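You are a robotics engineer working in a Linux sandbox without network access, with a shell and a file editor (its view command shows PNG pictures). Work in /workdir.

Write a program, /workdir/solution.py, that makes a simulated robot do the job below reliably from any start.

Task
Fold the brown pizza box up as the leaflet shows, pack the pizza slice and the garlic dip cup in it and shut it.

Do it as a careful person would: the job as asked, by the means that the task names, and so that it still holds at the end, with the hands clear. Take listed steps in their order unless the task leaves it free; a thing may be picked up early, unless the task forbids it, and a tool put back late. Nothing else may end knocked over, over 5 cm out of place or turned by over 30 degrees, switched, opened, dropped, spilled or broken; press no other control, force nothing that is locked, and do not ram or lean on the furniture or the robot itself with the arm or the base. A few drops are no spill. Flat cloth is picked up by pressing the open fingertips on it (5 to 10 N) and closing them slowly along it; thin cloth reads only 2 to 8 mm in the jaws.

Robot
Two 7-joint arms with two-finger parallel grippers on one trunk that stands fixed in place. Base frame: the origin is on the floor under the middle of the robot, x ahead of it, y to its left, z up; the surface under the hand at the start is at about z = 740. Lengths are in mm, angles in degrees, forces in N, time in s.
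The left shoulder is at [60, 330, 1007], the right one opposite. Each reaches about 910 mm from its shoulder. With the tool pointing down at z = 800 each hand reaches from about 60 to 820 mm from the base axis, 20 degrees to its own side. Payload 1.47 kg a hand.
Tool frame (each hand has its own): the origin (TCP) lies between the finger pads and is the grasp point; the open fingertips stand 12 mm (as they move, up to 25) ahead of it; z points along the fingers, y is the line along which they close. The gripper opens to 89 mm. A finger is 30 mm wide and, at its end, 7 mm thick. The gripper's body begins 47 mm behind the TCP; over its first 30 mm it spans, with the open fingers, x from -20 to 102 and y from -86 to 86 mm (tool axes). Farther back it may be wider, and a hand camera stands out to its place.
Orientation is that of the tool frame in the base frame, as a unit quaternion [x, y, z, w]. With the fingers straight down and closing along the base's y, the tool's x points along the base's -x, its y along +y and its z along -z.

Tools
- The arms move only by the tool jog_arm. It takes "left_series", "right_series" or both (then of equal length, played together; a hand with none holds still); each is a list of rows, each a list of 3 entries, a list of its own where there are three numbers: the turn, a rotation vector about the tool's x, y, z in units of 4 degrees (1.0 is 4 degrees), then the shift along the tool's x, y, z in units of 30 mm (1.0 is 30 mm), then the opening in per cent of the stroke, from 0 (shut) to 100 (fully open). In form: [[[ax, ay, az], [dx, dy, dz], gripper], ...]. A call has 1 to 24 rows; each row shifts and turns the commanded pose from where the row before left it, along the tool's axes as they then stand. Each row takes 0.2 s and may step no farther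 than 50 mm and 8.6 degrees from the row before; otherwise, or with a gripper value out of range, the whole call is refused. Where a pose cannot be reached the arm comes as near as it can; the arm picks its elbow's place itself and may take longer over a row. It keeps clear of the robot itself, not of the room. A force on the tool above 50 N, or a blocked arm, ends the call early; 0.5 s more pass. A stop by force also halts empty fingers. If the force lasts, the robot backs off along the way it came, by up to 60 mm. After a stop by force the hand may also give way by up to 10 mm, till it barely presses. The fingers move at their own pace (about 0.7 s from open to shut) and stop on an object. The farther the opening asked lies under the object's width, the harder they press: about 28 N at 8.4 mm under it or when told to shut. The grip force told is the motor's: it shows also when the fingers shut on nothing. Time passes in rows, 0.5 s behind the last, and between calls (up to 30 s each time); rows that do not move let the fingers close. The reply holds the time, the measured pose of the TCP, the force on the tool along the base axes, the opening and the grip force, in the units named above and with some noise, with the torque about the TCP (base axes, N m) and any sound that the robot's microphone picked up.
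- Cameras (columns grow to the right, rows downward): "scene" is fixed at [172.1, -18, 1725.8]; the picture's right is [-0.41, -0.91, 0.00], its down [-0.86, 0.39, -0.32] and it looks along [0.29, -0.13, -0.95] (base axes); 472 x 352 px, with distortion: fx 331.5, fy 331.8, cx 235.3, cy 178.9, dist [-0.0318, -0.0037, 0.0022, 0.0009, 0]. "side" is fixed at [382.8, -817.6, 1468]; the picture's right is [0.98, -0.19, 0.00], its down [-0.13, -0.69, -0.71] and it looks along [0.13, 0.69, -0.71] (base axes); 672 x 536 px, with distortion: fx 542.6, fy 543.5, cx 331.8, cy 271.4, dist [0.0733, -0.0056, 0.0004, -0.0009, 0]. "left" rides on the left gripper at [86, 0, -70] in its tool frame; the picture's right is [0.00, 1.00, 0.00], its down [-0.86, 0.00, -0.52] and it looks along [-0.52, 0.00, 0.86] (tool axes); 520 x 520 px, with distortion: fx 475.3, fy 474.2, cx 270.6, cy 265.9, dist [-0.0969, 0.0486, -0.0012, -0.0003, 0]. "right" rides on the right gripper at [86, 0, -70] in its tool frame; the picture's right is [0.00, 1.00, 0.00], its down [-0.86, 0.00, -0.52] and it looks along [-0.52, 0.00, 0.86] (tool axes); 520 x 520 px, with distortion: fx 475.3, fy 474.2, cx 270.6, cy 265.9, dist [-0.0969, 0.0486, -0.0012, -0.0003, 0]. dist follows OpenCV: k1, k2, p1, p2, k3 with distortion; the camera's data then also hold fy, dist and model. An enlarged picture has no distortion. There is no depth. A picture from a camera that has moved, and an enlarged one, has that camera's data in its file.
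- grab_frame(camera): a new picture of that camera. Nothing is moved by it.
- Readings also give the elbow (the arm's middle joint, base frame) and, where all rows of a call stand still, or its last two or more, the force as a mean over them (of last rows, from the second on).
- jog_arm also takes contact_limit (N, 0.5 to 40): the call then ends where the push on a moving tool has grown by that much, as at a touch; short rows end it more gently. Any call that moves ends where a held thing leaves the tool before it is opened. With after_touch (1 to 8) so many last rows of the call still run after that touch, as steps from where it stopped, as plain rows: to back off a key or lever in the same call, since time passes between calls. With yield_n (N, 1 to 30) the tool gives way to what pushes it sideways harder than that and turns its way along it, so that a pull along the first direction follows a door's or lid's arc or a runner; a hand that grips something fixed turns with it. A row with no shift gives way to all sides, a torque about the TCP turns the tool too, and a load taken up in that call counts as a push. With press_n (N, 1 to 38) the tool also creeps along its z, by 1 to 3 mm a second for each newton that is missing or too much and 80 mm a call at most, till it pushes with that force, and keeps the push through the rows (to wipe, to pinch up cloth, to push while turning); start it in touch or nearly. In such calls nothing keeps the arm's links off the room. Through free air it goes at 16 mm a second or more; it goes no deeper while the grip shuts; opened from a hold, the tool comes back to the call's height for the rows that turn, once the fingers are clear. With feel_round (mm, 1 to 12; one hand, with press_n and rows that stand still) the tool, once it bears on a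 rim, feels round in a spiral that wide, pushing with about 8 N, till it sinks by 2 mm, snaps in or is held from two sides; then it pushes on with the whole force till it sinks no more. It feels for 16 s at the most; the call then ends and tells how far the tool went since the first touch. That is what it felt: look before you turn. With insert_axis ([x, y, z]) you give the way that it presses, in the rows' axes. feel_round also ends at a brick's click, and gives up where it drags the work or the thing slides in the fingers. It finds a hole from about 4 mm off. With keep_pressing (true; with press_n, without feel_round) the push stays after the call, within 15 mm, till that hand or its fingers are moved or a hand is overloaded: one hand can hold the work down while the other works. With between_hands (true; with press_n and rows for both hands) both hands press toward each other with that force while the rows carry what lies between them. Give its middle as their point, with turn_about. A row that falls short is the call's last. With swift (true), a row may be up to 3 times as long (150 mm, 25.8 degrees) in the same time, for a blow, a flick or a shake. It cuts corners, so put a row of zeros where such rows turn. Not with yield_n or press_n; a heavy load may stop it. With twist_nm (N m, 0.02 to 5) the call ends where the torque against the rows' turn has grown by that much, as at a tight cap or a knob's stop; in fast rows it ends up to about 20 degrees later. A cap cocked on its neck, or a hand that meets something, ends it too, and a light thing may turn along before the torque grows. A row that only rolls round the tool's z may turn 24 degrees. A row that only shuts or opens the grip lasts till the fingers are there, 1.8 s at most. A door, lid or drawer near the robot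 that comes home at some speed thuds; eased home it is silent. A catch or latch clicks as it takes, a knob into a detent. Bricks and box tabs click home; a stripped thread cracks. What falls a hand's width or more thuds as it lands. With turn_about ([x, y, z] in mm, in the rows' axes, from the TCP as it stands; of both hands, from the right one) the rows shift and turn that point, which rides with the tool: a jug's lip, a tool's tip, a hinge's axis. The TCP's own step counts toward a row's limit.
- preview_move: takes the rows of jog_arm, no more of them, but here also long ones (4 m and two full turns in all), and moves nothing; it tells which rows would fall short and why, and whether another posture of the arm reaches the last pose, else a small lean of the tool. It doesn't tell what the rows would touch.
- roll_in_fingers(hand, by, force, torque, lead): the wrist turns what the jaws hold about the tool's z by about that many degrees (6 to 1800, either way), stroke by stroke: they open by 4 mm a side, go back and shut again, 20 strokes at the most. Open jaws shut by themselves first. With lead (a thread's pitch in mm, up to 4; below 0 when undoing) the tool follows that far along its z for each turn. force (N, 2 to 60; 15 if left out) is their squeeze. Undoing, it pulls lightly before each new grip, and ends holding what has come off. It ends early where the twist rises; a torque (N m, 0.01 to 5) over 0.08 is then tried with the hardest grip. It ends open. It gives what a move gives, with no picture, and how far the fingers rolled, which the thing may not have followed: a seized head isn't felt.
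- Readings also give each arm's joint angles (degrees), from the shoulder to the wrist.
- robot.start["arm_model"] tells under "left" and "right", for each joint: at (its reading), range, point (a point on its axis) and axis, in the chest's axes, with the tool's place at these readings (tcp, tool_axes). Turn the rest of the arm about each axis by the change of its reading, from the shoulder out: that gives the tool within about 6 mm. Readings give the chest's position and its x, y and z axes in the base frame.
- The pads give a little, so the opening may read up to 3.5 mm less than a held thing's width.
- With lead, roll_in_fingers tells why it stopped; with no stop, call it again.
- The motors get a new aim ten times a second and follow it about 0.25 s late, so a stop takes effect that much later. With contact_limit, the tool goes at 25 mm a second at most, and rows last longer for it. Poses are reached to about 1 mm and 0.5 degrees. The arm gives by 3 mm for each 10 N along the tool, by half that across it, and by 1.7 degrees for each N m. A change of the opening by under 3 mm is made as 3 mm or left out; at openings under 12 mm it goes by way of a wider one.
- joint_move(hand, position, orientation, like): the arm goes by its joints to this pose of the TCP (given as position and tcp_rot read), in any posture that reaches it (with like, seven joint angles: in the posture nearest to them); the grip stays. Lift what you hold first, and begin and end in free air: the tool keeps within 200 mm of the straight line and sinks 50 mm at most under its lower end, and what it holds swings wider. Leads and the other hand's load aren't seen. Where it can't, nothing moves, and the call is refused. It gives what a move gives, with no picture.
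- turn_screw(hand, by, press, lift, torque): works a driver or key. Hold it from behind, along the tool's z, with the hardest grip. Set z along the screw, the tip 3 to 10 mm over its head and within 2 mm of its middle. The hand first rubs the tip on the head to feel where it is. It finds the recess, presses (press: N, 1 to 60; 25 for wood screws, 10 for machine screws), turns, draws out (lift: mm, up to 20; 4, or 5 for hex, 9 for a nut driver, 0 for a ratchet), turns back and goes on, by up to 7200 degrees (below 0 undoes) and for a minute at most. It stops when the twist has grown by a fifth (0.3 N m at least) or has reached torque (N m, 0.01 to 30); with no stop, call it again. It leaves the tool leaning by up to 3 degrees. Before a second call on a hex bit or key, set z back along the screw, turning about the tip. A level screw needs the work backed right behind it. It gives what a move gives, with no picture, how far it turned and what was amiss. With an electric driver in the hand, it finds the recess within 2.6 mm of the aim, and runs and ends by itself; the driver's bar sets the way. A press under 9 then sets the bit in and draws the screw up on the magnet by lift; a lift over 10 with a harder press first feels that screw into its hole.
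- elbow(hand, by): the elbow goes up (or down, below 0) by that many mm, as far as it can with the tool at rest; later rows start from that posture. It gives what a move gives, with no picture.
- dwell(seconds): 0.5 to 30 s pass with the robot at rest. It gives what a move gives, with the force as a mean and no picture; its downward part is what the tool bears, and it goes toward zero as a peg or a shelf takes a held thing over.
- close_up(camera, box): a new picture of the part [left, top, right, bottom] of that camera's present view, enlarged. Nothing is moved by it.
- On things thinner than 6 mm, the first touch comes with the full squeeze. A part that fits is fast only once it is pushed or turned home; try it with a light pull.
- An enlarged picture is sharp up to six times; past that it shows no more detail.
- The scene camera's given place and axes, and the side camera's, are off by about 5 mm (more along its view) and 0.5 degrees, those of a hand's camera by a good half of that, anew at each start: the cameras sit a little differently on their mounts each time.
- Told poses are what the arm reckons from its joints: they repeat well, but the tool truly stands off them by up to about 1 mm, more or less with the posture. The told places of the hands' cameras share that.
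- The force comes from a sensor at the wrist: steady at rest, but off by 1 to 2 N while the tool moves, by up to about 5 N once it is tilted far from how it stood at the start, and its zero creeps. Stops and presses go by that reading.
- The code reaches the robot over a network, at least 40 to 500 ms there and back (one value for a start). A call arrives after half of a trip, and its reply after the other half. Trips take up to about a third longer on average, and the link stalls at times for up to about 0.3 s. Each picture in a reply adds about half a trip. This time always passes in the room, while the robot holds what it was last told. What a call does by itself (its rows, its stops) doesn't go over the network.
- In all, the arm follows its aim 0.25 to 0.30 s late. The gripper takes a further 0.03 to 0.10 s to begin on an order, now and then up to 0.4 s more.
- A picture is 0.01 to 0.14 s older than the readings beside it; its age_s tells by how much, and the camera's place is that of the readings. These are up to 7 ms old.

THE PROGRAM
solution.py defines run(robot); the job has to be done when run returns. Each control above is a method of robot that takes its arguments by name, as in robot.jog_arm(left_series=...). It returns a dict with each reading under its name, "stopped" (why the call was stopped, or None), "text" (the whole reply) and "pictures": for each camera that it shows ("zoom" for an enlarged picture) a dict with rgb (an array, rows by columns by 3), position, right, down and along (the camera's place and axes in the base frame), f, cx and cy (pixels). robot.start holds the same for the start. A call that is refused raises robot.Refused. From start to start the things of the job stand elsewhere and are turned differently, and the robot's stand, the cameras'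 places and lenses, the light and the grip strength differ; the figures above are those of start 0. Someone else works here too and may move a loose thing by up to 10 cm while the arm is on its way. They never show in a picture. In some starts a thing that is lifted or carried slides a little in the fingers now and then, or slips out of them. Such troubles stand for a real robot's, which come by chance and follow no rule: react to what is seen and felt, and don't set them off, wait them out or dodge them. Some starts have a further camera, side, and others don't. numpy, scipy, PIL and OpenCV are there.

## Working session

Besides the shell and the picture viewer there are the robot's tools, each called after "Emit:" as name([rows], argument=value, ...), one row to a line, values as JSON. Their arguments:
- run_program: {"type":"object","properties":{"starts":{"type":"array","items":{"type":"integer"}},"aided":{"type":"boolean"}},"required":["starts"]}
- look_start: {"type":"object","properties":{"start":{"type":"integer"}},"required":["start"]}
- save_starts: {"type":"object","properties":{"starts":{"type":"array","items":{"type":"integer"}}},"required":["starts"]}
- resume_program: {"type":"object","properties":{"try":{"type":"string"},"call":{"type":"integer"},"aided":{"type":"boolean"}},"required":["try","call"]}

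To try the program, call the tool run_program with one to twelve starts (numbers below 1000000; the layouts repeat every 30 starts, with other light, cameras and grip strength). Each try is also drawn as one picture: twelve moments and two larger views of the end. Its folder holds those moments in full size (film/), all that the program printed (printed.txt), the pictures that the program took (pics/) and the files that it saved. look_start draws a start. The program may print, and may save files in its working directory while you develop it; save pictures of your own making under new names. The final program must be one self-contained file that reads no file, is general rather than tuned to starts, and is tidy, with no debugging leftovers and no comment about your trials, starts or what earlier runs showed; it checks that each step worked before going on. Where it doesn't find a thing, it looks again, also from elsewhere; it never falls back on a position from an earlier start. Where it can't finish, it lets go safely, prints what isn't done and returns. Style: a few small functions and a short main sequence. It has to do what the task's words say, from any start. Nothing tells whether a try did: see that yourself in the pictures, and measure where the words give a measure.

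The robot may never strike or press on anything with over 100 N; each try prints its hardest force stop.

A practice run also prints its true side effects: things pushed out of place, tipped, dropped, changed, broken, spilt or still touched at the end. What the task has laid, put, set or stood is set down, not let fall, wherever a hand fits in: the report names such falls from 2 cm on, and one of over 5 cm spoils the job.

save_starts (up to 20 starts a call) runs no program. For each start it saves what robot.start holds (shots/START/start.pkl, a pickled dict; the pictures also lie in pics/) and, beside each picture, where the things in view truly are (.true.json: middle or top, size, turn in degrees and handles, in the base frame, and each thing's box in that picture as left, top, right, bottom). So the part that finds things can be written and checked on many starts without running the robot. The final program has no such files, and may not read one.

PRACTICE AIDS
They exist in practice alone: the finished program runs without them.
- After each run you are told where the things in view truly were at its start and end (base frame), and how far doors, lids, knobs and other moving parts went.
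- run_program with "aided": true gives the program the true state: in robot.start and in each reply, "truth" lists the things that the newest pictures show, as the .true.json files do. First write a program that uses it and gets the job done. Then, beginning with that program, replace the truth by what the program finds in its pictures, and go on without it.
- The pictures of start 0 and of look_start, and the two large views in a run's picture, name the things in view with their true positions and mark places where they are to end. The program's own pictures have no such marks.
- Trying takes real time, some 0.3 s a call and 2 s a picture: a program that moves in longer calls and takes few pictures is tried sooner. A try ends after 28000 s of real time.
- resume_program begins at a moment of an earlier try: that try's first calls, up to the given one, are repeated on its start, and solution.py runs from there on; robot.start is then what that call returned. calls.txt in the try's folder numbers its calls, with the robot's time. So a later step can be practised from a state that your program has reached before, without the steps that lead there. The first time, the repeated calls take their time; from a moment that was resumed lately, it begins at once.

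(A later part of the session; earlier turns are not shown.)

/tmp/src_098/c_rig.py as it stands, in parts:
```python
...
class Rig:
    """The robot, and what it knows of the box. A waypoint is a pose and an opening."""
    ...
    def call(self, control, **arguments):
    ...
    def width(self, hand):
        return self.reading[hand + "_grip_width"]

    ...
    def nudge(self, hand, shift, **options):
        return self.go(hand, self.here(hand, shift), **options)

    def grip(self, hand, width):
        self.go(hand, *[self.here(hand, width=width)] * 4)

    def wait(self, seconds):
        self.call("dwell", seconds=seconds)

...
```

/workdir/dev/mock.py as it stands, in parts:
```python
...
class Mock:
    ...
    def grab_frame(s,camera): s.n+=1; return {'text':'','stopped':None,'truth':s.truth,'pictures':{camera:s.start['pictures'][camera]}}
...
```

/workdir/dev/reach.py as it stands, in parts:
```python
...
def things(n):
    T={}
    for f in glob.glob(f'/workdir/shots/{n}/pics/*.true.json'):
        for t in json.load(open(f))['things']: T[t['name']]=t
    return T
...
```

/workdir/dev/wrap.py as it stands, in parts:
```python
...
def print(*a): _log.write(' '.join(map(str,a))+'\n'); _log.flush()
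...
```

```bash
cd /workdir; grep -c grab_frame runs/099_start208/calls.txt; grep grab_frame runs/099_start208/calls.txt | tr '\n' ';'; echo; ls runs/099_start208/pics | grep png | tr '\n' ' '; cat mg.sh; cat rs.sh; cat mk.sh; cat dev/t1.py; cat dev/t6.py
```

```text
82
7 15.3 s grab_frame;8 16.1 s grab_frame;10 21.1 s grab_frame;31 67.0 s grab_frame;32 67.5 s grab_frame;34 72.3 s grab_frame;55 114.5 s grab_frame;56 115.1 s grab_frame;58 120.5 s grab_frame;59 121.1 s grab_frame;61 125.1 s grab_frame;62 125.8 s grab_frame;64 129.9 s grab_frame;65 130.5 s grab_frame;74 150.6 s grab_frame;98 198.9 s grab_frame;102 205.0 s grab_frame;125 252.3 s grab_frame;136 275.1 s grab_frame;142 292.7 s grab_frame;145 296.5 s grab_frame;151 314.2 s grab_frame;154 320.3 s grab_frame;185 386.7 s grab_frame;188 391.4 s grab_frame;222 455.6 s grab_frame;223 456.2 s grab_frame;231 476.5 s grab_frame;237 494.1 s grab_frame;240 497.8 s grab_frame;246 515.4 s grab_frame;253 529.2 s grab_frame;267 578.6 s grab_frame;276 598.0 s grab_frame;300 644.4 s grab_frame;304 650.2 s grab_frame;328 695.2 s grab_frame;331 699.2 s grab_frame;355 746.7 s grab_frame;362 762.9 s grab_frame;366 770.1 s grab_frame;368 774.6 s grab_frame;370 777.7 s grab_frame;381 802.8 s grab_frame;383 804.9 s grab_frame;394 824.2 s grab_frame;395 824.8 s grab_frame;397 831.5 s grab_frame;401 839.0 s grab_frame;405 843.8 s grab_frame;407 847.3 s grab_frame;409 850.5 s grab_frame;427 886.8 s grab_frame;428 887.4 s grab_frame;430 894.6 s grab_frame;432 897.6 s grab_frame;434 899.5 s grab_frame;436 902.0 s grab_frame;448 924.5 s grab_frame;449 925.1 s grab_frame;451 931.0 s grab_frame;453 933.2 s grab_frame;455 934.9 s grab_frame;457 938.0 s grab_frame;469 961.2 s grab_frame;470 961.8 s grab_frame;472 967.8 s grab_frame;474 969.8 s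 grab_frame;476 971.5 s grab_frame;478 974.5 s grab_frame;490 996.1 s grab_frame;491 996.6 s grab_frame;493 1003.8 s grab_frame;495 1006.7 s grab_frame;497 1008.6 s grab_frame;499 1011.7 s grab_frame;511 1034.0 s grab_frame;512 1034.5 s grab_frame;514 1041.3 s grab_frame;516 1044.3 s grab_frame;518 1046.1 s grab_frame;520 1049.2 s grab_frame;
000_left.png 000_right.png 000_scene.png 000_side.png 009_left.png 010_right.png 013_right.png 040_left.png 041_right.png 044_right.png 071_left.png 073_right.png 075_left.png 076_right.png 079_left.png 080_right.png 083_left.png 084_right.png 095_right.png 124_right.png 128_right.png 155_right.png 167_left.png 174_left.png 177_left.png 184_left.png 188_left.png 222_left.png 225_left.png 262_left.png 263_right.png 272_right.png 279_right.png 282_right.png 288_right.png 296_left.png 312_left.png 321_right.png 347_right.png 351_right.png 376_right.png 379_right.png 404_right.png 412_left.png 416_left.png 418_left.png 420_left.png 432_left.png 434_left.png 445_left.png 446_right.png 448_left.png 453_left.png 457_left.png 459_left.png 461_left.png 480_left.png 481_right.png 483_left.png 485_left.png 487_left.png 489_left.png 501_left.png 502_right.png 505_left.png 507_left.png 509_left.png 511_left.png 523_left.png 524_right.png 526_left.png 528_left.png 530_left.png 532_left.png 545_left.png 546_right.png 548_left.png 550_left.png 552_left.png 554_left.png 567_left.png 568_right.png 570_left.png 572_left.png 574_left.png 576_left.png #!/bin/bash
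# ./mg.sh <start> <from> <to> [run]: montage of grabbed pictures
cd /workdir; python3 -c "
import cv2,glob,numpy as np,os
d=sorted(glob.glob('runs/${4:-*}_start$1'))[-1]
f=sorted(glob.glob(d+'/g_*.png'))[$2:$3]
W=${W:-330}
im=[cv2.putText(cv2.resize(cv2.convertScaleAbs(cv2.imread(x),alpha=1.4),(W,W),interpolation=cv2.INTER_AREA),os.path.basename(x)[2:5],(4,16),0,.55,(0,255,255),1) for x in f]
C=min(4,len(im))
while len(im)%C: im.append(0*im[0])
cv2.imwrite('pics/m.png',np.vstack([np.hstack(im[k:k+C]) for k in range(0,len(im),C)]))"
#!/bin/bash
# ./rs.sh <until> <run dir>:<step> ...: dev build that resumes at a step
cd /workdir; ./mk.sh ${T:-dev/t1.py}; python3 - "$@" <<'P'
import pickle,sys,re
L=[]
for a in sys.argv[2:]:
    r,k,*x=a.split(':'); d=pickle.load(open(f'runs/{r}/st_{int(k):02d}.pkl','rb'))
    if 't' not in d: d['t']=float(re.search(rf"STEP {k} .* t=(\d+)",open(f'runs/{r}/log.txt').read())[1])
    if x: d.update(n=int(x[0]),holding=(),pinned=False,aim={},flat=sorted(set(d['flat'])-set(x[1:])))
    L.append(d); print('resume',r,'call',d['n'])
open('solution.py','a').write('STATE=%r\nUNTIL=%s\n'%(L,sys.argv[1]))
P
#!/bin/bash
# ./mk.sh [file with a dev run()]  -> dev build;  ./mk.sh final -> tidy build
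cd /workdir
if [ "$1" = final ]; then cat src/[a-z]_*.py | grep -v '#D$' > solution.py
else { cat src/[a-z]_*.py dev/wrap.py; python3 -c "
import pickle;print('MODEL=',pickle.load(open('shots/0/start.pkl','rb'))['arm_model'])"; [ -n "$1" ] && cat "$1"; } > solution.py; fi
python3 -m py_compile solution.py

def run(robot):
    rig=Rig(robot); k0=_load(rig,STATE) if STATE else 0
    try:
        for k in range(k0,min(UNTIL,len(STEPS))):
            _save(rig,k)
            if not manage(rig,*STEPS[k]): print('FAILED',k); return
        _save(rig,k+1)
    except Exception: print(_tb.format_exc())
def run(robot):
    print(robot.start.get('text')); print(robot.start.get('stopped'))
    import builtins; builtins.print(robot.start.get('text')[:900])
```

```bash
cd /workdir; python3 -c "
import cv2,numpy as np
n=['351_right','376_right','379_right','404_right','412_left','416_left','418_left','420_left','432_left','434_left','445_left','446_right']
im=[cv2.putText(cv2.resize(cv2.convertScaleAbs(cv2.imread(f'runs/099_start208/pics/{x}.png'),alpha=1.3),(330,330),interpolation=cv2.INTER_AREA),x,(4,16),0,.55,(0,255,255),1) for x in n]
cv2.imwrite('pics/m.png',np.vstack([np.hstack(im[k:k+4]) for k in range(0,12,4)]))"; cat dev/wrap.py
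```

```text
# ---- dev wrapper
np.set_printoptions(precision=1,suppress=True,linewidth=200)
import pickle as _pk, traceback as _tb
_log=open('log.txt','w'); _q=open('q.txt','w')
def print(*a): _log.write(' '.join(map(str,a))+'\n'); _log.flush()
_AB={'right side':'Rs','left side':'Ls','right front ear':'Rfe','left front ear':'Lfe','front wall':'fw','wall top':'wt','inner wall':'iw','right back ear':'Rbe','left back ear':'Lbe','back wall':'bw','lid':'lid','right lid wing':'Rw','left lid wing':'Lw','lid flap':'fl'}
def _note(s,control,r,count=True):
    if not hasattr(s,'things'): s.things={}; s.n=0; s.fresh=[]
    s.n+=count
    for l in r.get('text','').split('\n'):
        if any(k in l for k in('heard','short','thud')): print('   >>',l[:160])
    if r.get('stopped') and 'as much as' not in r['stopped']: print('   LEFT' if 'left the tool' in r['stopped'] else '   stopped:',f'#{s.n}',r['stopped'][11:30 if 'left the tool' in r['stopped'] else 110],[(s.reading[h+'_grip_width'],s.reading[h+'_grip_force']) for h in HANDS])
    t=r.get('truth') or []
    if isinstance(t,dict): t=t.get('things',[])
    for x in t: s.things[x['name'].replace('brown pizza box ','')]=x
    s.fresh=[x['name'].replace('brown pizza box ','') for x in t]
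    _q.write(f"{s.n} {control} {s.reading['left_joint angles']} {s.reading['right_joint angles']} {s.reading['left_position']} {s.reading['left_tcp_rot']} {s.reading['right_position']} {s.reading['right_tcp_rot']} {s.reading['left_wrist_force']} {s.reading['right_wrist_force']}\n"); _q.flush()
    if control=='grab_frame':
        for cam,p in r['pictures'].items():
            _pk.dump(dict(pic={k:v for k,v in p.items() if k!='rgb'},box=s.box,flat=set(s.flat),fix={h:v.copy() for h,v in s.fix.items()},gain=dict(s.gain),truth=t,cam=cam),open(f'g_{s.n:03d}.pkl','wb'))
            cv2.imwrite(f'g_{s.n:03d}.png',p['rgb'][:,:,::-1])
def _angles(s): return ' '.join(f"{a}={s.things[n]['now']:.0f}" for n,a in _AB.items() if n in s.fresh and abs(s.things[n]['now'])>.5)
def _state(s,tag='',cam=None):
    if cam: s.call('grab_frame',camera=cam)
    b=s.things.get('brown pizza box'); o=''
    if b:
        c=apply(inv(s.box),b['centre']); yaw=(b['yaw']-rotvec(s.box)[2])%360-180
        o=f"box{c[:2]} yaw{yaw:.1f}"+(f" tilt{b['tilt']}" if b['tilt'] else '')+('' if 'brown pizza box' in s.fresh else '(stale)')
    print(f"{tag:10s} #{s.n} t={s.reading['time_s']:.0f} {o} | {_angles(s)}")
def _show(s,tag='',*hands):
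    o=f"{tag:10s}"
    for h in hands or HANDS:
        e=(s.measured(h)-s.aim[h][0])[:3,3]@s.box[:3,:3]
        o+=f" {h[0].upper()} p{s.point(h,vec(0,0,0))} e{e} F{s.force(h)} g{s.width(h):.1f}"
    print(o,'|',_angles(s))
def _snap(s,cam,name,centre=(0,0,20),size=200):
    if cam not in CAMS: CAMS[cam]=s.call('grab_frame',camera=cam)['pictures'][cam]
    c=CAMS[cam]; d=apply(s.box,centre)-c['position']; z=d@c['along']; u=c['cx']+c['f']*(d@c['right'])/z; v=c['cy']+c['f']*(d@c['down'])/z; w=size*c['f']/z; H,W=c['rgb'].shape[:2]
    c=s.call('close_up',camera=cam,box=[int(max(0,u-w)),int(max(0,v-.8*w)),int(min(W,u+w)),int(min(H,v+.8*w))])['pictures']['zoom']
    cv2.imwrite(f'snap_{s.n:03d}{name}.png',c['rgb'][:,:,::-1]); s.state(name)
CAMS={}
Rig.note,Rig.state,Rig.show,Rig.snap=_note,_state,_show,_snap
_init=Rig.__init__
def _new(s,robot):
    if 'arm_model' not in robot.start: robot.start['arm_model']=MODEL
    CAMS.update({k:v for k,v in (robot.start.get('pictures') or {}).items() if k in('scene','side')})
    _init(s,robot); s.note('start',robot.start,False)
Rig.__init__=_new

def _food(s,name,spot):
    t=s.things.get('garlic dip cup' if 'cup' in name else name); o=''
    if t: o=f"true(box){apply(inv(s.box),t['centre'])} yaw{(t['yaw']+90-rotvec(s.box)[2])%180:.0f} tilt{t['tilt']}"
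    if t and spot is not None: o+=f" err{(spot[:2,3]-t['centre'][:2])} {(rotvec(spot)[2]-t['yaw'])%180-90:.1f}"
    print(f"food #{s.n} {name} {'-' if spot is None else ''} {o}")
Rig.food=_food
def _save(s,k):
    print(f"STEP {k} {STEPS[k][0] if k<len(STEPS) else ''} #{s.n} t={s.reading['time_s']:.0f} at {s.box[:2,3]} {rotvec(s.box)[2]:.0f}")
    _pk.dump(dict(k=k,n=s.n,t=float(s.reading['time_s']),box=s.box.tolist(),flat=sorted(s.flat),fix={h:v.tolist() for h,v in s.fix.items()},holding=s.holding,load=s.load.tolist(),gain={h:v.tolist() for h,v in s.gain.items()},pinned=s.pinned,aim={h:(v[0].tolist(),float(v[1])) for h,v in s.aim.items()}),open(f'st_{k:02d}.pkl','wb'))
def _load(s,d):
    if isinstance(d,list): d=min(d,key=lambda d:sum(norm(np.array(v[0])[:3,3]-s.measured(h)[:3,3]) for h,v in d['aim'].items())+abs(d.get('t',s.reading['time_s'])-s.reading['time_s']))
    s.n=d['n']; s.box=np.array(d['box']); s.flat=set(d['flat']); s.fix={h:np.array(v) for h,v in d['fix'].items()}; s.holding=tuple(d['holding']); s.load=np.array(d.get('load',[0,0,32.])); s.gain={h:np.array(v) for h,v in d.get('gain',{h:[1,1,1] for h in HANDS}).items()}; s.pinned=d['pinned']; s.aim.update({h:(np.array(v[0]),v[1]) for h,v in d['aim'].items()}); return d['k']
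STATE=None; UNTIL=99
```

View /workdir/pics/m.png

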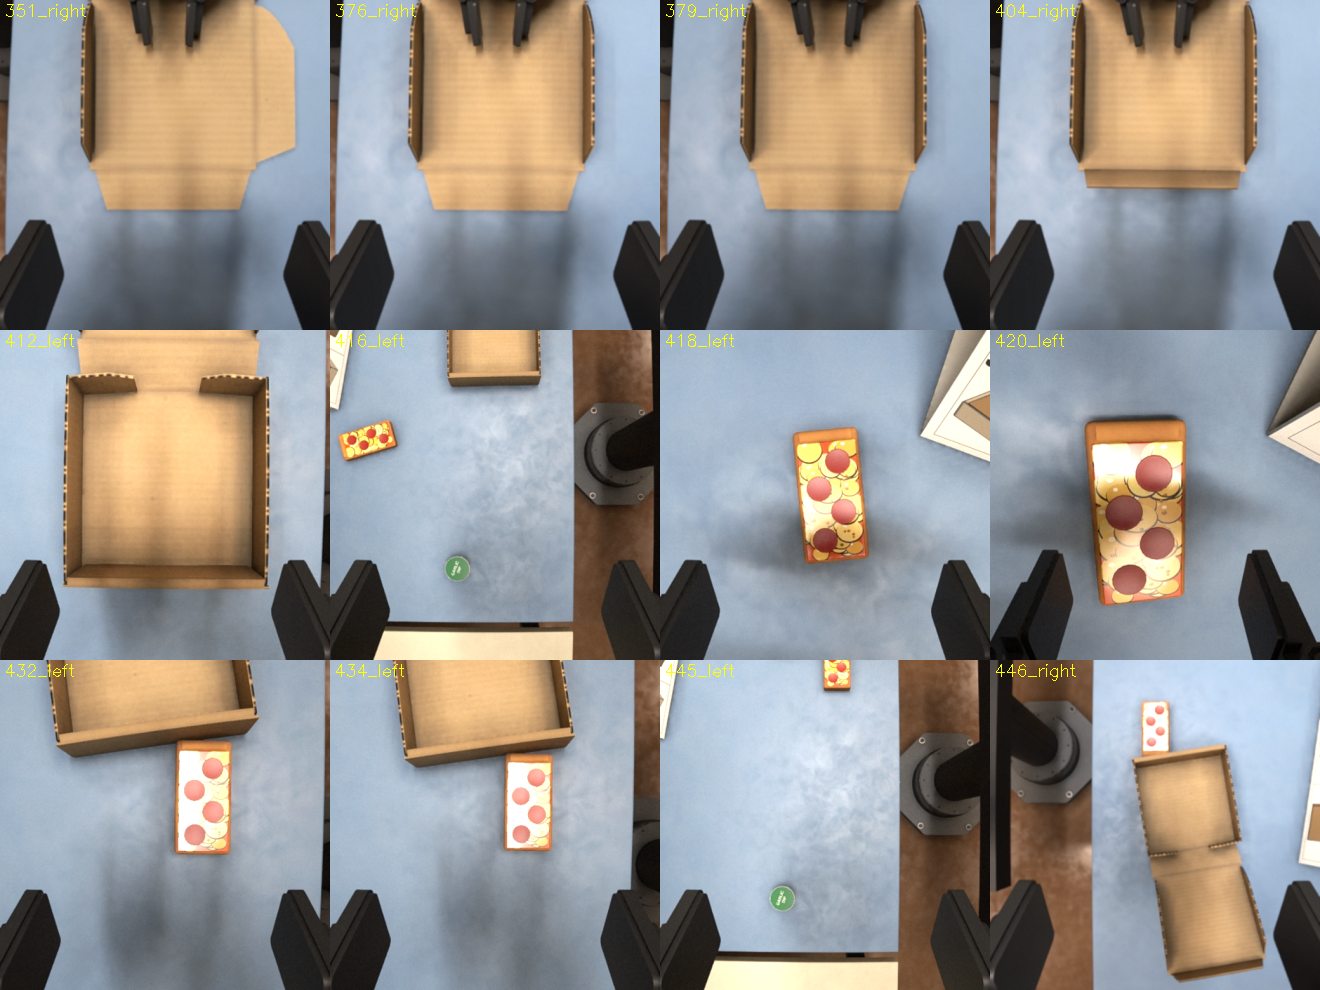

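```bash
cd /workdir; cat > dev/t7.py <<'E'
def run(robot):
    import builtins
    s=robot.start; builtins.print(s.get('text')[:200], s['left_position'], s['left_tcp_rot'], s['left_grip_width'], s['left_grip_force'])
    for cam in ('left','right','side'):
        try: r=robot.grab_frame(camera=cam)
        except Exception as e: builtins.print(e); continue
        cv2.imwrite(f'g_{cam}.png',r['pictures'][cam]['rgb'][:,:,::-1])
        t=r.get('truth') or []
        if isinstance(t,dict): t=t.get('things',[])
        for x in t:
            if x['name'] in('pizza slice','brown pizza box'): builtins.print(cam,{k:x[k] for k in('name','centre','yaw','tilt','size') if k in x})
E
./mk.sh dev/t7.py
```

```text
(no output)
```

Emit:
resume_program(try="099_start208", call=374, aided=true)

```text
start 208: the program ran to its end; ended at 793 s after 3 calls; force stops 0; side effects: pizza slice is still touched; picture: runs/100_start208/film.png
truly, at the start (base frame, mm): brown pizza box middle [488.0, 40.0, 741.0], turned 175.0 degrees; pizza slice middle [776.0, 80.0, 750.0], turned -74.0 degrees; brown pizza box inside top [488.0, 39.0, 743.0], turned 175.0 degrees; garlic dip cup middle [593.0, 333.0, 752.0], turned -110.0 degrees; brown pizza box inner wall middle [505.0, 210.0, 741.0], turned to 0.0 degrees (shut 90.0, open 0.0); brown pizza box wall top middle [502.0, 183.0, 741.0], turned to -0.0 degrees (shut 90.0, open 0.0); brown pizza box front wall middle [499.0, 155.0, 741.0], turned to -0.0 degrees (shut 90.0, open 0.0); brown pizza box back wall middle [478.0, -75.0, 741.0], turned to -0.0 degrees (shut 90.0, open 0.0); brown pizza box left back ear middle [588.0, -85.0, 741.0], turned to 0.0 degrees (shut 90.0, open 0.0); brown pizza box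 left front ear middle [610.0, 147.0, 741.0], turned to -0.0 degrees (shut 90.0, open 0.0); brown pizza box lid middle [467.0, -185.0, 741.0], turned to 0.0 degrees (shut 90.0, open 0.0); brown pizza box right front ear middle [390.0, 168.0, 741.0], turned to -0.0 degrees (shut 90.0, open 0.0); brown pizza box left lid wing middle [567.0, -198.0, 741.0], turned to 0.0 degrees (shut 90.0, open 0.0); brown pizza box right back ear middle [368.0, -64.0, 741.0], turned to 0.0 degrees (shut 90.0, open 0.0); brown pizza box left side middle [599.0, 30.0, 741.0], turned to 0.0 degrees (shut 90.0, open 0.0); brown pizza box right lid wing middle [367.0, -179.0, 741.0], turned to 0.0 degrees (shut 90.0, open 0.0)
truly, at the end (base frame, mm): brown pizza box middle [541.0, -269.0, 741.0], turned -170.0 degrees; pizza slice middle [485.0, -132.0, 820.0], turned 177.0 degrees; brown pizza box inside top [542.0, -271.0, 743.0], turned -170.0 degrees; garlic dip cup middle [593.0, 333.0, 752.0], turned -110.0 degrees; brown pizza box wall top middle [526.0, -182.0, 790.0], turned to 81.3 degrees (shut 90.0, open 0.0); brown pizza box front wall middle [525.0, -179.0, 766.0], turned to 89.5 degrees (shut 90.0, open 0.0); brown pizza box inner wall middle [526.0, -186.0, 767.0], turned to 97.8 degrees (shut 90.0, open 0.0); brown pizza box lid flap middle [591.0, -546.0, 869.0], turned to 68.9 degrees (shut 90.0, open 0.0); brown pizza box right lid wing middle [498.0, -483.0, 825.0], turned to 94.4 degrees (shut 90.0, open 0.0); brown pizza box lid middle [578.0, -475.0, 808.0], turned to -1.6 degrees (shut 90.0, open 0.0); brown pizza box right side middle [457.0, -284.0, 766.0], turned to 90.9 degrees (shut 90.0, open 0.0); brown pizza box left lid wing middle [657.0, -454.0,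 826.0], turned to 93.6 degrees (shut 90.0, open 0.0); brown pizza box left side middle [626.0, -254.0, 766.0], turned to 90.4 degrees (shut 90.0, open 0.0); brown pizza box right back ear middle [499.0, -368.0, 765.0], turned to 86.4 degrees (shut 90.0, open 0.0); brown pizza box back wall middle [561.0, -380.0, 754.0], turned to 30.5 degrees (shut 90.0, open 0.0); brown pizza box left back ear middle [616.0, -347.0, 765.0], turned to 85.9 degrees (shut 90.0, open 0.0)
truly, parts that move: brown pizza box inner wall turns from 90 (shut) to 0 (open) degrees: 0 at the start, -3.7 to 101.7 on the way, 97.8 at the end; brown pizza box wall top turns from 90 (shut) to 0 (open) degrees: -0 at the start, -0 to 97.9 on the way, 81.3 at the end; brown pizza box front wall turns from 90 (shut) to 0 (open) degrees: -0 at the start, -0.2 to 90.5 on the way, 89.5 at the end; brown pizza box back wall turns from 90 (shut) to 0 (open) degrees: -0 at the start, -0.2 to 85.6 on the way, 30.5 at the end; brown pizza box left back ear turns from 90 (shut) to 0 (open) degrees: 0 at the start, -28.5 to 151.2 on the way, 85.9 at the end; brown pizza box left front ear turns from 90 (shut) to 0 (open) degrees: -0 at the start, -28.5 to 144.4 on the way, 89.6 at the end; brown pizza box lid turns from 90 (shut) to 0 (open) degrees: 0 at the start, -1.6 to 5 on the way, -1.6 at the end; brown pizza box right front ear turns from 90 (shut) to 0 (open) degrees: -0 at the start, -66.1 to 145.5 on the way, 89.6 at the end
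time_s: 791.3
left_position: [491.7, -126.1, 854.7]
left_tcp_rot: [0.707, -0.688, 0.027, 0.159]
left_wrist_force: [-0.2, 0.1, -1.1]
left_torque: [-0.05, -0.02, 0.02]
left_grip_width: 47.9
left_grip_fo [491.7, -126.1, 854.7] [0.707, -0.688, 0.027, 0.159] 47.9 2.8
left {'name': 'brown pizza box', 'centre': [541.0, -269.0, 741.0], 'yaw': -170.0, 'tilt': 0, 'size': [173.0, 183.0, 3.0]}
left {'name': 'pizza slice', 'centre': [485.0, -132.0, 820.0], 'yaw': 177.0, 'tilt': 33, 'size': [54.0, 110.0, 20.0]}
right {'name': 'brown pizza box', 'centre': [541.0, -269.0, 741.0], 'yaw': -170.0, 'tilt': 0, 'size': [173.0, 183.0, 3.0]}
right {'name': 'pizza slice', 'centre': [485.0, -132.0, 820.0], 'yaw': 177.0, 'tilt': 33, 'size': [54.0, 110.0, 20.0]}
side {'name': 'brown pizza box', 'centre': [541.0, -269.0, 741.0], 'yaw': -170.0, 'tilt': 0, 'size': [173.0, 183.0, 3.0]}
side {'name': 'pizza slice', 'centre': [485.0, -132.0, 820.0], 'yaw': 177.0, 'tilt': 33, 'size': [54.0, 110.0, 20.0]}
```

```bash
cd /workdir; python3 -c "
import cv2,numpy as np
im=[cv2.resize(cv2.imread(f'runs/100_start208/g_{x}.png'),(520,520)) for x in ('left','right')]
s=cv2.imread('runs/100_start208/g_side.png'); im.append(cv2.resize(s,(652,520)))
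cv2.imwrite('pics/m.png',np.hstack(im))"; grep -h -A3 "^grip" runs/09[16]_*/log.txt | grep -E "^(grip|over|down)" | cut -c1-110 | head -60
```

```text
grip 1.7   L p[ 29.1 280.9  25.6] e[ 0.   0.  -0.2] F[ 0.1  0.8 -1.4] g47.2 | Rs=91 Ls=90 Rfe=90 Lfe=90 fw=90 
over 1.0   L p[-31.9  -5.8  45.9] e[0.1 0.2 0.5] F[ 0.2  0.5 -1.4] g47.2 | Rs=91 Ls=90 Rfe=90 Lfe=90 fw=90 wt=
down 0.8   L p[-32.1  -5.6  29.3] e[-0.1  0.4 -0.1] F[ 0.1  0.8 -1.2] g47.2 | Rs=91 Ls=90 Rfe=90 Lfe=90 fw=90 
grip 18.1  L p[ -1.6 401.5  28.8] e[ 0.7 -0.3  0.8] F[-0.   0.6 -0.6] g47.2 | Rfe=90 Lfe=90 fw=90 wt=82 iw=98 
over 18.1  L p[34.1 -6.1 47.6] e[-1.9 -0.1  1. ] F[ 0.3  0.5 -0.5] g47.2 | Rs=91 Ls=90 Rfe=90 Lfe=90 fw=90 wt=
down 18.4  L p[34.9 -6.3 32. ] e[-1.1 -0.3  1.4] F[ 0.1  0.9 -0.9] g47.2 | Rs=91 Ls=90 Rfe=90 Lfe=90 fw=90 wt=
grip 2.2   L p[ 86.2 181.   28.4] e[ 0.3 -0.4  1.6] F[ 0.7 -0.   2.4] g48.0 | Rs=90 Ls=90 Rfe=90 Lfe=90 fw=89 
over 2.4   L p[-32.2  -5.2  46.1] e[-0.2  0.8  0.7] F[ 0.6 -0.1 -1.2] g47.7 | Rs=90 Ls=90 Rfe=90 Lfe=90 fw=89 
down 2.7   L p[-32.3  -6.3  34.6] e[0. 0. 0.] F[ 0.8 -0.4 -0.6] g47.7 | Rs=90 Ls=90 Rfe=90 Lfe=90 fw=89 wt=83 
grip 18.5  L p[ -7.2 303.9  28.1] e[0.8 0.4 0.1] F[ 0.7 -0.1 -0.2] g47.7 | Rs=90 Ls=90 Rfe=90 Lfe=90 fw=89 wt=
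over 18.3  L p[35.7 -5.5 46.9] e[-0.3  0.5  0.3] F[ 0.3 -0.  -0.2] g47.7 | Rs=90 Ls=90 Rfe=90 Lfe=90 fw=89 wt=
down 17.9  L p[36.3 -5.  31.3] e[0. 0. 0.] F[0.5 0.3 0.7] g47.7 | Rs=90 Ls=90 Rfe=90 Lfe=90 fw=89 wt=83 iw=96 
grip 1.4   L p[-32.9 312.4  27.1] e[0.  0.  0.1] F[-0.8  0.5 -0.7] g47.6 | Rs=91 Ls=89 Rfe=90 Lfe=90 fw=90 wt=
over 1.5   L p[-32.6  -6.4  44.5] e[-0.6 -0.4 -0.9] F[-0.8  0.7 -0.9] g47.6 | Rs=91 Ls=89 Rfe=90 Lfe=90 fw=90 
down 1.3   L p[-32.9  -6.2  30. ] e[0. 0. 0.] F[-0.7  0.7 -0.3] g47.6 | Rs=91 Ls=89 Rfe=90 Lfe=90 fw=90 wt=81 
grip 18.2  L p[172.3 360.9  28.9] e[ 0.1 -1.   0.9] F[-0.9  0.7  0.1] g47.6 | Rfe=90 Lfe=90 fw=90 wt=81 iw=98 
over 17.8  L p[36.4 -7.4 47.7] e[ 0.4 -1.4  1.1] F[-0.8  0.4 -0.3] g47.6 | Rs=91 Ls=89 Rfe=90 Lfe=90 fw=90 wt=
down 18.1  L p[36.6 -7.2 32.1] e[0. 0. 0.] F[-0.8  0.5  0.6] g47.6 | Rs=91 Ls=89 Rfe=90 Lfe=90 fw=90 wt=81 iw=
grip 2.3   L p[143.4 257.4  26.7] e[ 0.  -0.4 -0.1] F[ 0.1 -0.2  0.8] g48.0 | Rs=91 Ls=90 Rfe=90 Lfe=90 fw=90 
over 2.4   L p[-32.1  -6.3  46.1] e[-0.1 -0.3  0.7] F[ 0.4 -0.6 -0.2] g48.0 | Rs=91 Ls=90 Rfe=90 Lfe=90 fw=90 
down 2.7   L p[-32.1  -6.7  29.9] e[-0.1 -0.7  0.5] F[ 0.2 -0.5 -0.1] g48.0 | Rs=91 Ls=90 Rfe=90 Lfe=90 fw=90 
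grip 17.7  L p[-34.4 201.7  28.7] e[-0.7 -0.2  0.7] F[ 0.4 -0.7  0.7] g47.5 | Rs=91 Ls=90 Rfe=90 Lfe=90 fw=90 
over 17.6  L p[34.7 -6.5 47.5] e[-1.3 -0.5  0.9] F[ 0.2 -0.6  0.2] g47.5 | Rs=91 Ls=90 Rfe=90 Lfe=90 fw=90 wt=
down 17.9  L p[35.  -6.7 31.4] e[0. 0. 0.] F[ 0.3 -1.2  0.6] g47.5 | Rs=91 Ls=90 Rfe=90 Lfe=90 fw=90 wt=82 iw=
grip 0.4   L p[251.8 307.   27.1] e[0.1 0.  0.1] F[-0.5 -0.3 -0.7] g47.6 | Lfe=90 fw=90 wt=80 iw=99 Rbe=86 Lbe
grip 1.5   L p[250.5 308.2  26.9] e[-1.3  0.8 -0.3] F[-0.2 -0.2  1.1] g47.2 | Ls=89 Rfe=90 Lfe=90 fw=90 wt=80 
over 1.6   L p[-32.6  -5.4  44. ] e[-0.4  0.7 -1.8] F[-0.4 -0.4 -1.6] g47.2 | Rs=90 Ls=89 Rfe=90 Lfe=90 fw=90 
down 1.9   L p[-33.2  -5.3  29.5] e[0. 0. 0.] F[-0.2  0.1 -1. ] g47.2 | Rs=90 Ls=89 Rfe=90 Lfe=90 fw=90 wt=80 
grip 17.7  L p[  9.4 481.6  28.3] e[0.2 0.1 0.3] F[-0.3 -0.2 -0.7] g47.6 | Rfe=90 Lfe=90 fw=90 wt=80 iw=99 lid
over 18.6  L p[35.7 -5.9 48.6] e[-0.3  0.1  2. ] F[-0.5 -0.3 -0.7] g47.6 | Rs=90 Ls=89 Rfe=90 Lfe=90 fw=90 wt=
down 18.0  L p[35.7 -5.5 31.5] e[-0.3  0.5  0.9] F[-0.5 -0.1 -1.4] g47.6 | Rs=90 Ls=89 Rfe=90 Lfe=90 fw=90 wt=
grip 3.0   L p[ 31.  235.6  26.5] e[-0.6  1.4 -0.3] F[-0.3 -0.1  0.7] g48.0 | Rs=90 Ls=91 Rfe=90 Lfe=90 fw=90 
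over 2.8   L p[-33.2  -4.7  44.7] e[-1.2  1.3 -0.7] F[-1.  -0.5 -1.4] g47.5 | Rs=90 Ls=91 Rfe=90 Lfe=90 fw=90 
down 2.2   L p[-32.7  -4.9  29.7] e[0. 0. 0.] F[-0.6 -0.2 -0.2] g47.5 | Rs=90 Ls=91 Rfe=90 Lfe=90 fw=90 wt=81 
grip 17.9  L p[172.4 147.   28.1] e[-0.5 -0.4 -0.4] F[-1.2  0.   1.8] g47.5 | Rs=90 Ls=91 Rfe=90 Lfe=90 fw=90 
over 18.4  L p[35.1 -6.4 44.4] e[-0.4 -0.3 -2.7] F[-0.7 -0.5 -1. ] g47.5 | Rs=90 Ls=91 Rfe=90 Lfe=90 fw=90 wt=
down 18.7  L p[35.2 -6.4 31.1] e[0. 0. 0.] F[-0.4 -0.4 -0.3] g47.5 | Rs=90 Ls=91 Rfe=90 Lfe=90 fw=90 wt=81 iw=
grip 3.2   L p[206.7 177.4  25.9] e[-0.5  0.9 -0.9] F[ 0.5 -0.2  2.5] g48.8 | Ls=90 Rfe=90 Lfe=90 fw=90 wt=81 
grip 0.1   L p[143.5 173.6  27.5] e[-0.2  0.1 -0.1] F[-0.5  0.5  0.1] g56.8 | Rs=91 Ls=90 Rfe=90 Lfe=90 fw=90 
grip 2.8   L p[143.1 175.3  28.3] e[0.9 1.5 1.5] F[-0.2  0.8  2.8] g47.9 | Rs=91 Ls=90 Rfe=90 Lfe=90 fw=90 wt=
over 2.5   L p[-31.1  -6.1  45.4] e[ 0.9 -0.1 -0. ] F[-0.7  0.5 -0.1] g47.9 | Rs=91 Ls=90 Rfe=90 Lfe=90 fw=90 
down 2.4   L p[-29.8  -6.1  31.1] e[0. 0. 0.] F[-0.6  0.1  0.5] g47.9 | Rs=91 Ls=90 Rfe=90 Lfe=90 fw=90 wt=81 
grip 17.5  L p[-11.  290.6  27.6] e[-0.6  0.6 -0.4] F[-0.6  0.7  0.6] g47.3 | Rs=91 Ls=90 Rfe=90 Lfe=90 fw=90 
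over 17.9  L p[35.7 -5.4 47.1] e[-0.3  0.6  0.5] F[-0.8  0.4  0. ] g47.3 | Rs=91 Ls=90 Rfe=90 Lfe=90 fw=90 wt=
down 17.6  L p[36.4 -5.4 30.5] e[0. 0. 0.] F[-0.5  0.3  0.4] g47.3 | Rs=91 Ls=90 Rfe=90 Lfe=90 fw=90 wt=81 iw=
grip 3.1   L p[210.6  77.5  31.6] e[-0.5 -1.1  1.8] F[ 1.1 -0.5  2.4] g48.1 | Ls=90 Rfe=90 Lfe=90 fw=90 wt=81 
over 2.1   L p[-33.1  -3.7  48.5] e[-0.1 -0.5  0.1] F[ 0.6 -0.  -1.2] g48.1 | Rs=90 Ls=90 Rfe=90 Lfe=90 fw=90 
down 2.5   L p[-33.5  -4.6  34.4] e[0. 0. 0.] F[ 1.  -0.2 -0.2] g48.1 | Rs=90 Ls=90 Rfe=90 Lfe=90 fw=90 wt=81 
grip 17.5  L p[ 78.5 287.8  28.1] e[0.2 0.4 0.1] F[ 0.5 -0.2 -0.2] g47.6 | Rs=90 Ls=90 Rfe=90 Lfe=90 fw=90 wt=
over 18.0  L p[36.  -5.9 45.8] e[-0.   0.1 -0.8] F[ 0.6 -0.1 -0.4] g47.6 | Rs=90 Ls=90 Rfe=90 Lfe=90 fw=90 wt=
down 17.9  L p[36.2 -6.3 31.2] e[ 0.2 -0.3  0.6] F[0.4 0.1 1.5] g47.6 | Rs=90 Ls=90 Rfe=90 Lfe=90 fw=90 wt=81 
grip 2.9   L p[ 97.8 283.6  28.5] e[0.1 0.6 1.7] F[-0.9  0.3  3.6] g48.3 | Rs=91 Ls=89 Rfe=90 Lfe=90 fw=90 wt=
over 2.1   L p[-30.2  -6.   46.1] e[ 1.8 -0.   0.7] F[-0.5 -0.2  0.2] g48.1 | Rs=91 Ls=89 Rfe=90 Lfe=90 fw=90 
down 2.1   L p[-30.6  -6.3  32.1] e[0. 0. 0.] F[-0.  -0.4  0.5] g48.1 | Rs=91 Ls=89 Rfe=90 Lfe=90 fw=90 wt=82 
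grip 18.3  L p[-59.7 143.4  29.2] e[ 1.7 -0.1  1.2] F[-0.2  0.2  1.5] g47.7 | Rs=91 Ls=89 Rfe=90 Lfe=90 fw=90 
over 18.0  L p[37.3 -5.7 47.9] e[1.3 0.3 1.3] F[-0.1  0.2  0.4] g47.7 | Rs=91 Ls=89 Rfe=90 Lfe=90 fw=90 wt=82 
down 18.6  L p[37.6 -6.  32. ] e[0. 0. 0.] F[-0.4 -0.1  1.5] g47.7 | Rs=91 Ls=89 Rfe=90 Lfe=90 fw=90 wt=82 iw=
grip 1.9   L p[ 86.8 371.1  28.2] e[ 0.2 -0.1  0.6] F[-0.8 -0.1  0.6] g47.2 | Rfe=90 Lfe=90 fw=90 wt=81 iw=98 
over 1.6   L p[-32.7  -5.5  45.5] e[-0.3 -0.5 -0.7] F[-0.5 -0.  -0.9] g47.2 | Rs=91 Ls=90 Rfe=90 Lfe=90 fw=90 
down 2.0   L p[-32.4  -5.6  30.9] e[0. 0. 0.] F[-0.3 -0.3  0.3] g47.2 | Rs=91 Ls=90 Rfe=90 Lfe=90 fw=90 wt=81 
```

View /workdir/pics/m.png

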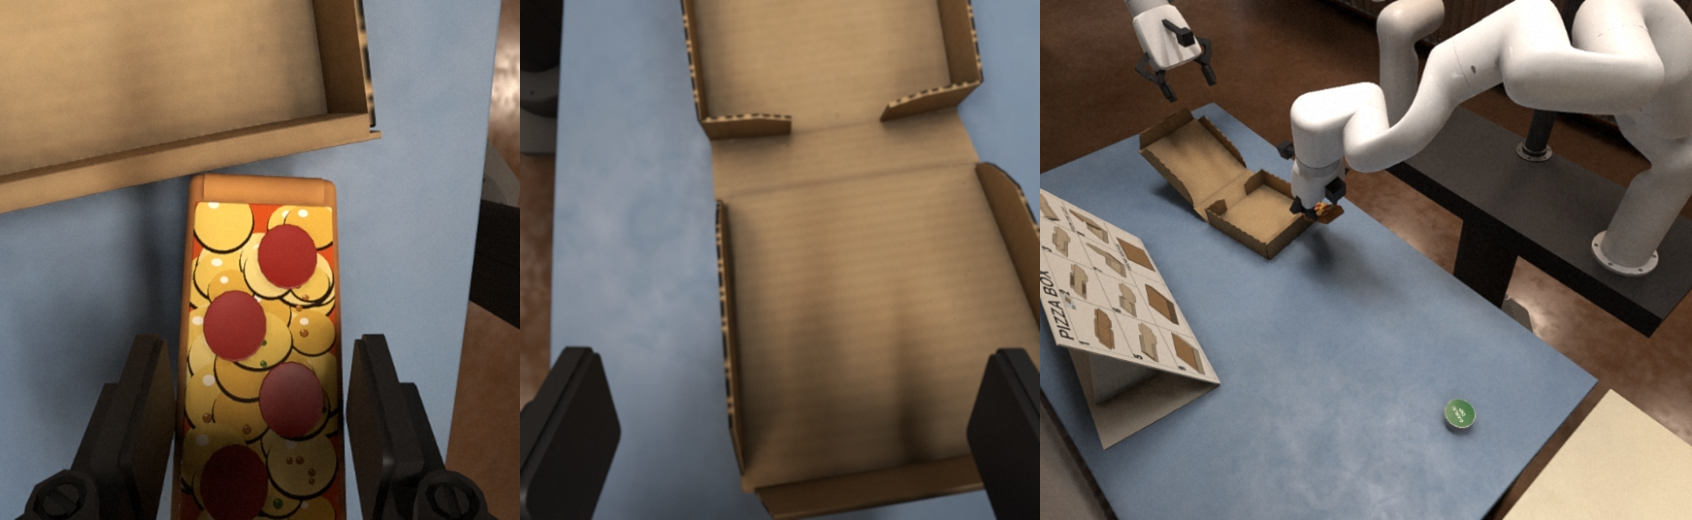

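```bash
cd /workdir; for d in runs/09[16]_*; do echo "$d $(grep -h 'food.*slice' $d/log.txt | sed 's/food #[0-9]* pizza slice//; s/true(box)//' | tr '\n' '|' | cut -c1-260)"; done; grep -l "STEP 15" runs/*/log.txt | wc -l; grep -n "opening\|47" dev/t*.py | head
```

```text
runs/091_start168   [ 25.7 276.5  10. ] yaw44 tilt0 err[4. 4.] 0.2|  [ 25.7 276.5  10. ] yaw44 tilt0 err[1.  2.9] 0.2|  [-33.  -10.9  13. ] yaw90 tilt0 err[0. 5.] 1.0|
runs/091_start173   [ 89.3 177.7  10. ] yaw142 tilt0 err[-3.5  3.7] 1.2|  [ 89.3 177.7  10. ] yaw142 tilt0 err[-1.1  2.8] 0.1|  [-32.  -11.4  13. ] yaw89 tilt0 err[0.9 6. ] 2.7|
runs/091_start174   [-33.1 306.9  10. ] yaw79 tilt0 err[1.1 4.8] 3.0|  [-33.1 306.9  10. ] yaw79 tilt0 err[0.4 2.9] 0.7|  [-32.6 -12.5  13. ] yaw90 tilt0 err[1.  5.9] -1.7|
runs/091_start175   [140.4 253.7  10. ] yaw57 tilt0 err[3. 4.] 1.1|  [140.4 253.7  10. ] yaw57 tilt0 err[0.7 1.5] 1.1|  [-31.9 -10.9  13. ] yaw90 tilt0 err[0. 5.] 1.0|
runs/091_start177   [253.8 309.9  10. ] yaw58 tilt0 err[-2.3 -2.5] 1.1|  [253.8 309.9  10. ] yaw58 tilt0 err[-4.2 -4.2] 1.1|  [254.6 310.   10. ] yaw59 tilt0 err[-2.7 -2.5] 0.1|  [254.6 310.   10. ] yaw59 tilt0 err[-4.5 -4.7] 0.1|  [-33.  -2.  13.] yaw90 tilt0 err[ 0. -3.] -0.6
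runs/091_start179   [ 36.1 236.6  10. ] yaw44 tilt0 err[-4.5 -2.5] 2.0|  [ 36.1 236.6  10. ] yaw44 tilt0 err[-6.5 -4.5] 2.0|  [-30.9  -1.   13. ] yaw90 tilt0 err[ 0. -3.] -1.0|
runs/096_start180   [212.1 176.6  10. ] yaw176 tilt0 err[-5. -0.] 0.3|  [212.1 176.6  10. ] yaw176 tilt0 err[-2.9 -0. ] 0.3|  [146.2 171.5  10. ] yaw156 tilt0 err[-3.9  1.4] 0.6|  [146.2 171.5  10. ] yaw156 tilt0 err[-1.9  1.4] 0.6|  [147.2 172.4  10. ] yaw158 tilt0 err[-5.1  1
runs/096_start181   [211.7  80.1  10. ] yaw128 tilt0 err[ 1.9 -3.1] 1.1|  [211.7  80.1  10. ] yaw128 tilt0 err[ 3.5 -4.6] 1.1|  [-32.3  -4.2  13. ] yaw90 tilt0 err[-1. -4.] -0.0|
runs/096_start183   [ 98.7 287.2  10. ] yaw79 tilt0 err[-1.  -4.2] -0.3|  [ 98.7 287.2  10. ] yaw79 tilt0 err[-1.2 -7. ] -0.3|  [-29.9  -2.6  13. ] yaw90 tilt0 err[ 0. -5.] 2.7|
runs/096_start184   [ 83.  374.5  10. ] yaw143 tilt0 err[ 4.6 -3.5] 0.1|  [ 83.  374.5  10. ] yaw143 tilt0 err[ 6.7 -4.5] 1.8|  [-32.7  -0.9  13. ] yaw90 tilt0 err[ 1. -5.] -0.0|
runs/096_start185   [241.3 180.1  10. ] yaw125 tilt0 err[ 2. -4.] -0.8|  [241.3 180.1  10. ] yaw125 tilt0 err[ 4.7 -4.9] -0.8|  [-32.7  -0.3  13. ] yaw89 tilt0 err[ 1. -6.] -0.0|
runs/096_start186   [110.2 427.   10. ] yaw57 tilt0 err[3.8 3.2] 1.1|  [110.2 427.   10. ] yaw57 tilt0 err[1. 2.] 1.1|  [-33.1 -10.2  13. ] yaw90 tilt0 err[1. 5.] 1.0|
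runs/096_start187   [202.  441.9  10. ] yaw167 tilt0 err[-5.   0.1] 2.5|  [202.  441.9  10. ] yaw167 tilt0 err[-2.8  0.1] 2.5|  [-31.5 -10.7  13. ] yaw90 tilt0 err[-0.  5.] 0.7|
runs/096_start188   [ 23.8 274.7  10. ] yaw18 tilt0 err[5. 1.] 1.3|  [ 23.8 274.7  10. ] yaw18 tilt0 err[7.3 2.1] 0.4|  [ 14.5 258.5  10. ] yaw2 tilt0 err[5.  0.1] 0.9|  [ 14.5 258.4  10. ] yaw2 tilt0 err[ 5. -0.] 0.9|  [ 14.5 258.4  10. ] yaw2 tilt0 err[7. 0.] 0.9|  [  1.8 234
runs/096_start189   [153.6 258.6  10. ] yaw139 tilt0 err[-3.5  2.4] 1.1|  [153.6 258.6  10. ] yaw139 tilt0 err[-1.6  0.5] 1.1|  [-32.8 -11.9  13. ] yaw90 tilt0 err[1. 4.] 1.0|
runs/096_start191   [ 91.7 236.2  10. ] yaw90 tilt0 err[-1.  5.] -0.0|  [ 91.7 236.2  10. ] yaw90 tilt0 err[-1.  3.] -0.0|  [-31.1 -12.1  13. ] yaw90 tilt0 err[-1.  5.] 2.7|
runs/096_start192   [108.7 319.6  10. ] yaw15 tilt0 err[-4.2 -1.3] 0.4|  [108.7 319.6  10. ] yaw15 tilt0 err[-1.8 -0.9] 1.0|  [108.3 320.6  10. ] yaw16 tilt0 err[-4.5 -1.1] 0.0|  [108.3 320.6  10. ] yaw16 tilt0 err[-1.9 -1.2] 0.0|  [-30.3 -10.5  13. ] yaw90 tilt0 err[-1.  3.] -
runs/096_start193   [ 40.1 284.6  10. ] yaw3 tilt0 err[ 4. -0.] 0.9|  [ 40.1 284.6  10. ] yaw3 tilt0 err[7.  0.1] 0.9|  [-32.3  -1.   13. ] yaw91 tilt0 err[ 2. -5.] -0.0|
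50
dev/t5.py:4:    H=lambda p,a:(pose(p+78*Z,turn(Z,a))@inv(spot)@low,food.opening)
```

```bash
cd /workdir; cat > dev/t8.py <<'E'
def run(robot):
    import builtins
    rig=Rig(robot)
    def sl():
        rig.call('grab_frame',camera='left'); t=rig.things['pizza slice']; return f"{t['centre']} tilt{t['tilt']} {t['size']}"
    builtins.print(rig.reading['left_position'],rig.width('left'),sl())
    for o in OPEN:
        rig.grip('left',62); rig.grip('left',o); rig.wait(.5)
        a=(rig.width('left'),rig.reading['left_grip_force'])
        rig.nudge('left',30*Z,step=30); rig.nudge('left',-60*X,step=30); rig.nudge('left',60*X,step=30); rig.wait(2)
        builtins.print(o,a,(rig.width('left'),rig.reading['left_grip_force']),sl())
        rig.nudge('left',-30*Z,step=5)
    rig.grip('left',66); rig.nudge('left',80*Z)
    builtins.print(sl())
OPEN=(47,46,45,44)
E
./mk.sh dev/t8.py
```

```text
(no output)
```

Emit:
resume_program(try="099_start208", call=371, aided=true)

```text
start 208: the program ran to its end; ended at 848 s after 42 calls; force stops 0; side effects: pizza slice broken; picture: runs/101_start208/film.png
truly, at the start (base frame, mm): brown pizza box middle [488.0, 40.0, 741.0], turned 175.0 degrees; pizza slice middle [776.0, 80.0, 750.0], turned -74.0 degrees; brown pizza box inside top [488.0, 39.0, 743.0], turned 175.0 degrees; garlic dip cup middle [593.0, 333.0, 752.0], turned -110.0 degrees; brown pizza box inner wall middle [505.0, 210.0, 741.0], turned to 0.0 degrees (shut 90.0, open 0.0); brown pizza box wall top middle [502.0, 183.0, 741.0], turned to -0.0 degrees (shut 90.0, open 0.0); brown pizza box front wall middle [499.0, 155.0, 741.0], turned to -0.0 degrees (shut 90.0, open 0.0); brown pizza box back wall middle [478.0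, -75.0, 741.0], turned to -0.0 degrees (shut 90.0, open 0.0); brown pizza box left back ear middle [588.0, -85.0, 741.0], turned to 0.0 degrees (shut 90.0, open 0.0); brown pizza box left front ear middle [610.0, 147.0, 741.0], turned to -0.0 degrees (shut 90.0, open 0.0); brown pizza box lid middle [467.0, -185.0, 741.0], turned to 0.0 degrees (shut 90.0, open 0.0); brown pizza box right front ear middle [390.0, 168.0, 741.0], turned to -0.0 degrees (shut 90.0, open 0.0); brown pizza box left lid wing middle [567.0, -198.0, 741.0], turned to 0.0 degrees (shut 90.0, open 0.0); brown pizza box right back ear middle [368.0, -64.0, 741.0], turned to 0.0 degrees (shut 90.0, open 0.0); brown pizza box left side middle [599.0, 30.0, 741.0], turned to 0.0 degrees (shut 90.0, open 0.0); brown pizza box right lid wing middle [367.0, -179.0, 741.0], turned to 0.0 degrees (shut 90.0, open 0.0)
truly, at the end (base frame, mm): brown pizza box middle [522.0, -125.0, 741.0], turned -179.0 degrees; pizza slice middle [781.0, 80.0, 750.0], turned -74.0 degrees; brown pizza box inside top [522.0, -126.0, 743.0], turned -179.0 degrees; garlic dip cup middle [593.0, 333.0, 752.0], turned -110.0 degrees; brown pizza box lid flap middle [529.0, -411.0, 861.0], turned to 68.9 degrees (shut 90.0, open 0.0); brown pizza box lid middle [527.0, -336.0, 803.0], turned to -1.2 degrees (shut 90.0, open 0.0); brown pizza box left lid wing middle [608.0, -329.0, 821.0], turned to 93.6 degrees (shut 90.0, open 0.0); brown pizza box right lid wing middle [446.0, -332.0, 821.0], turned to 94.4 degrees (shut 90.0, open 0.0); brown pizza box left front ear middle [578.0, -35.0, 765.0], turned to 89.6 degrees (shut 90.0, open 0.0); brown pizza box left side middle [609.0, -123.0, 766.0], turned to 90.4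 degrees (shut 90.0, open 0.0); brown pizza box wall top middle [520.0, -36.0, 790.0], turned to 80.4 degrees (shut 90.0, open 0.0); brown pizza box front wall middle [520.0, -33.0, 766.0], turned to 89.5 degrees (shut 90.0, open 0.0); brown pizza box inner wall middle [521.0, -40.0, 767.0], turned to 98.6 degrees (shut 90.0, open 0.0); pizza box leaflet middle [903.0, -209.0, 873.0], turned -99.0 degrees; brown pizza box back wall middle [525.0, -238.0, 753.0], turned to 27.8 degrees (shut 90.0, open 0.0); brown pizza box right front ear middle [464.0, -37.0, 765.0], turned to 89.6 degrees (shut 90.0, open 0.0)
truly, parts that move: brown pizza box inner wall turns from 90 (shut) to 0 (open) degrees: 0 at the start, -3.7 to 101.7 on the way, 98.6 at the end; brown pizza box wall top turns from 90 (shut) to 0 (open) degrees: -0 at the start, -0 to 97.9 on the way, 80.4 at the end; brown pizza box front wall turns from 90 (shut) to 0 (open) degrees: -0 at the start, -0.2 to 90.5 on the way, 89.5 at the end; brown pizza box back wall turns from 90 (shut) to 0 (open) degrees: -0 at the start, -0.2 to 85.6 on the way, 27.8 at the end; brown pizza box left back ear turns from 90 (shut) to 0 (open) degrees: 0 at the start, -28.5 to 151.2 on the way, 86 at the end; brown pizza box left front ear turns from 90 (shut) to 0 (open) degrees: -0 at the start, -28.5 to 144.4 on the way, 89.6 at the end; brown pizza box lid turns from 90 (shut) to 0 (open) degrees: 0 at the start, -1.4 to 5 on the way, -1.2 at the end; brown pizza box right front ear turns from 90 (shut) to 0 (open) degrees: -0 at the start, -66.1 to 145.5 on the way, 89.6 at the end
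[763.4, 80.5, 774.0] 72.1 [776.0, 80.0, 750.0] tilt0 [54.0, 110.0, 20.0]
47 (48.3, 3.1) (47.9, 2.3) [774.0, 78.0, 771.0] tilt21 [54.0, 110.0, 20.0]
46 (47.6, 3.7) (47.6, 3.4) [777.0, 79.0, 774.0] tilt11 [54.0, 110.0, 20.0]
45 (45.2, 3.5) (45.2, 3.4) [779.0, 81.0, 778.0] tilt4 [54.0, 110.0, 20.0]
44 (45.2, 3.5) (45.2, 2.7) [780.0, 80.0, 777.0] tilt5 [54.0, 110.0, 20.0]
[781.0, 80.0, 750.0] tilt0 [54.0, 110.0, 20.0]
```

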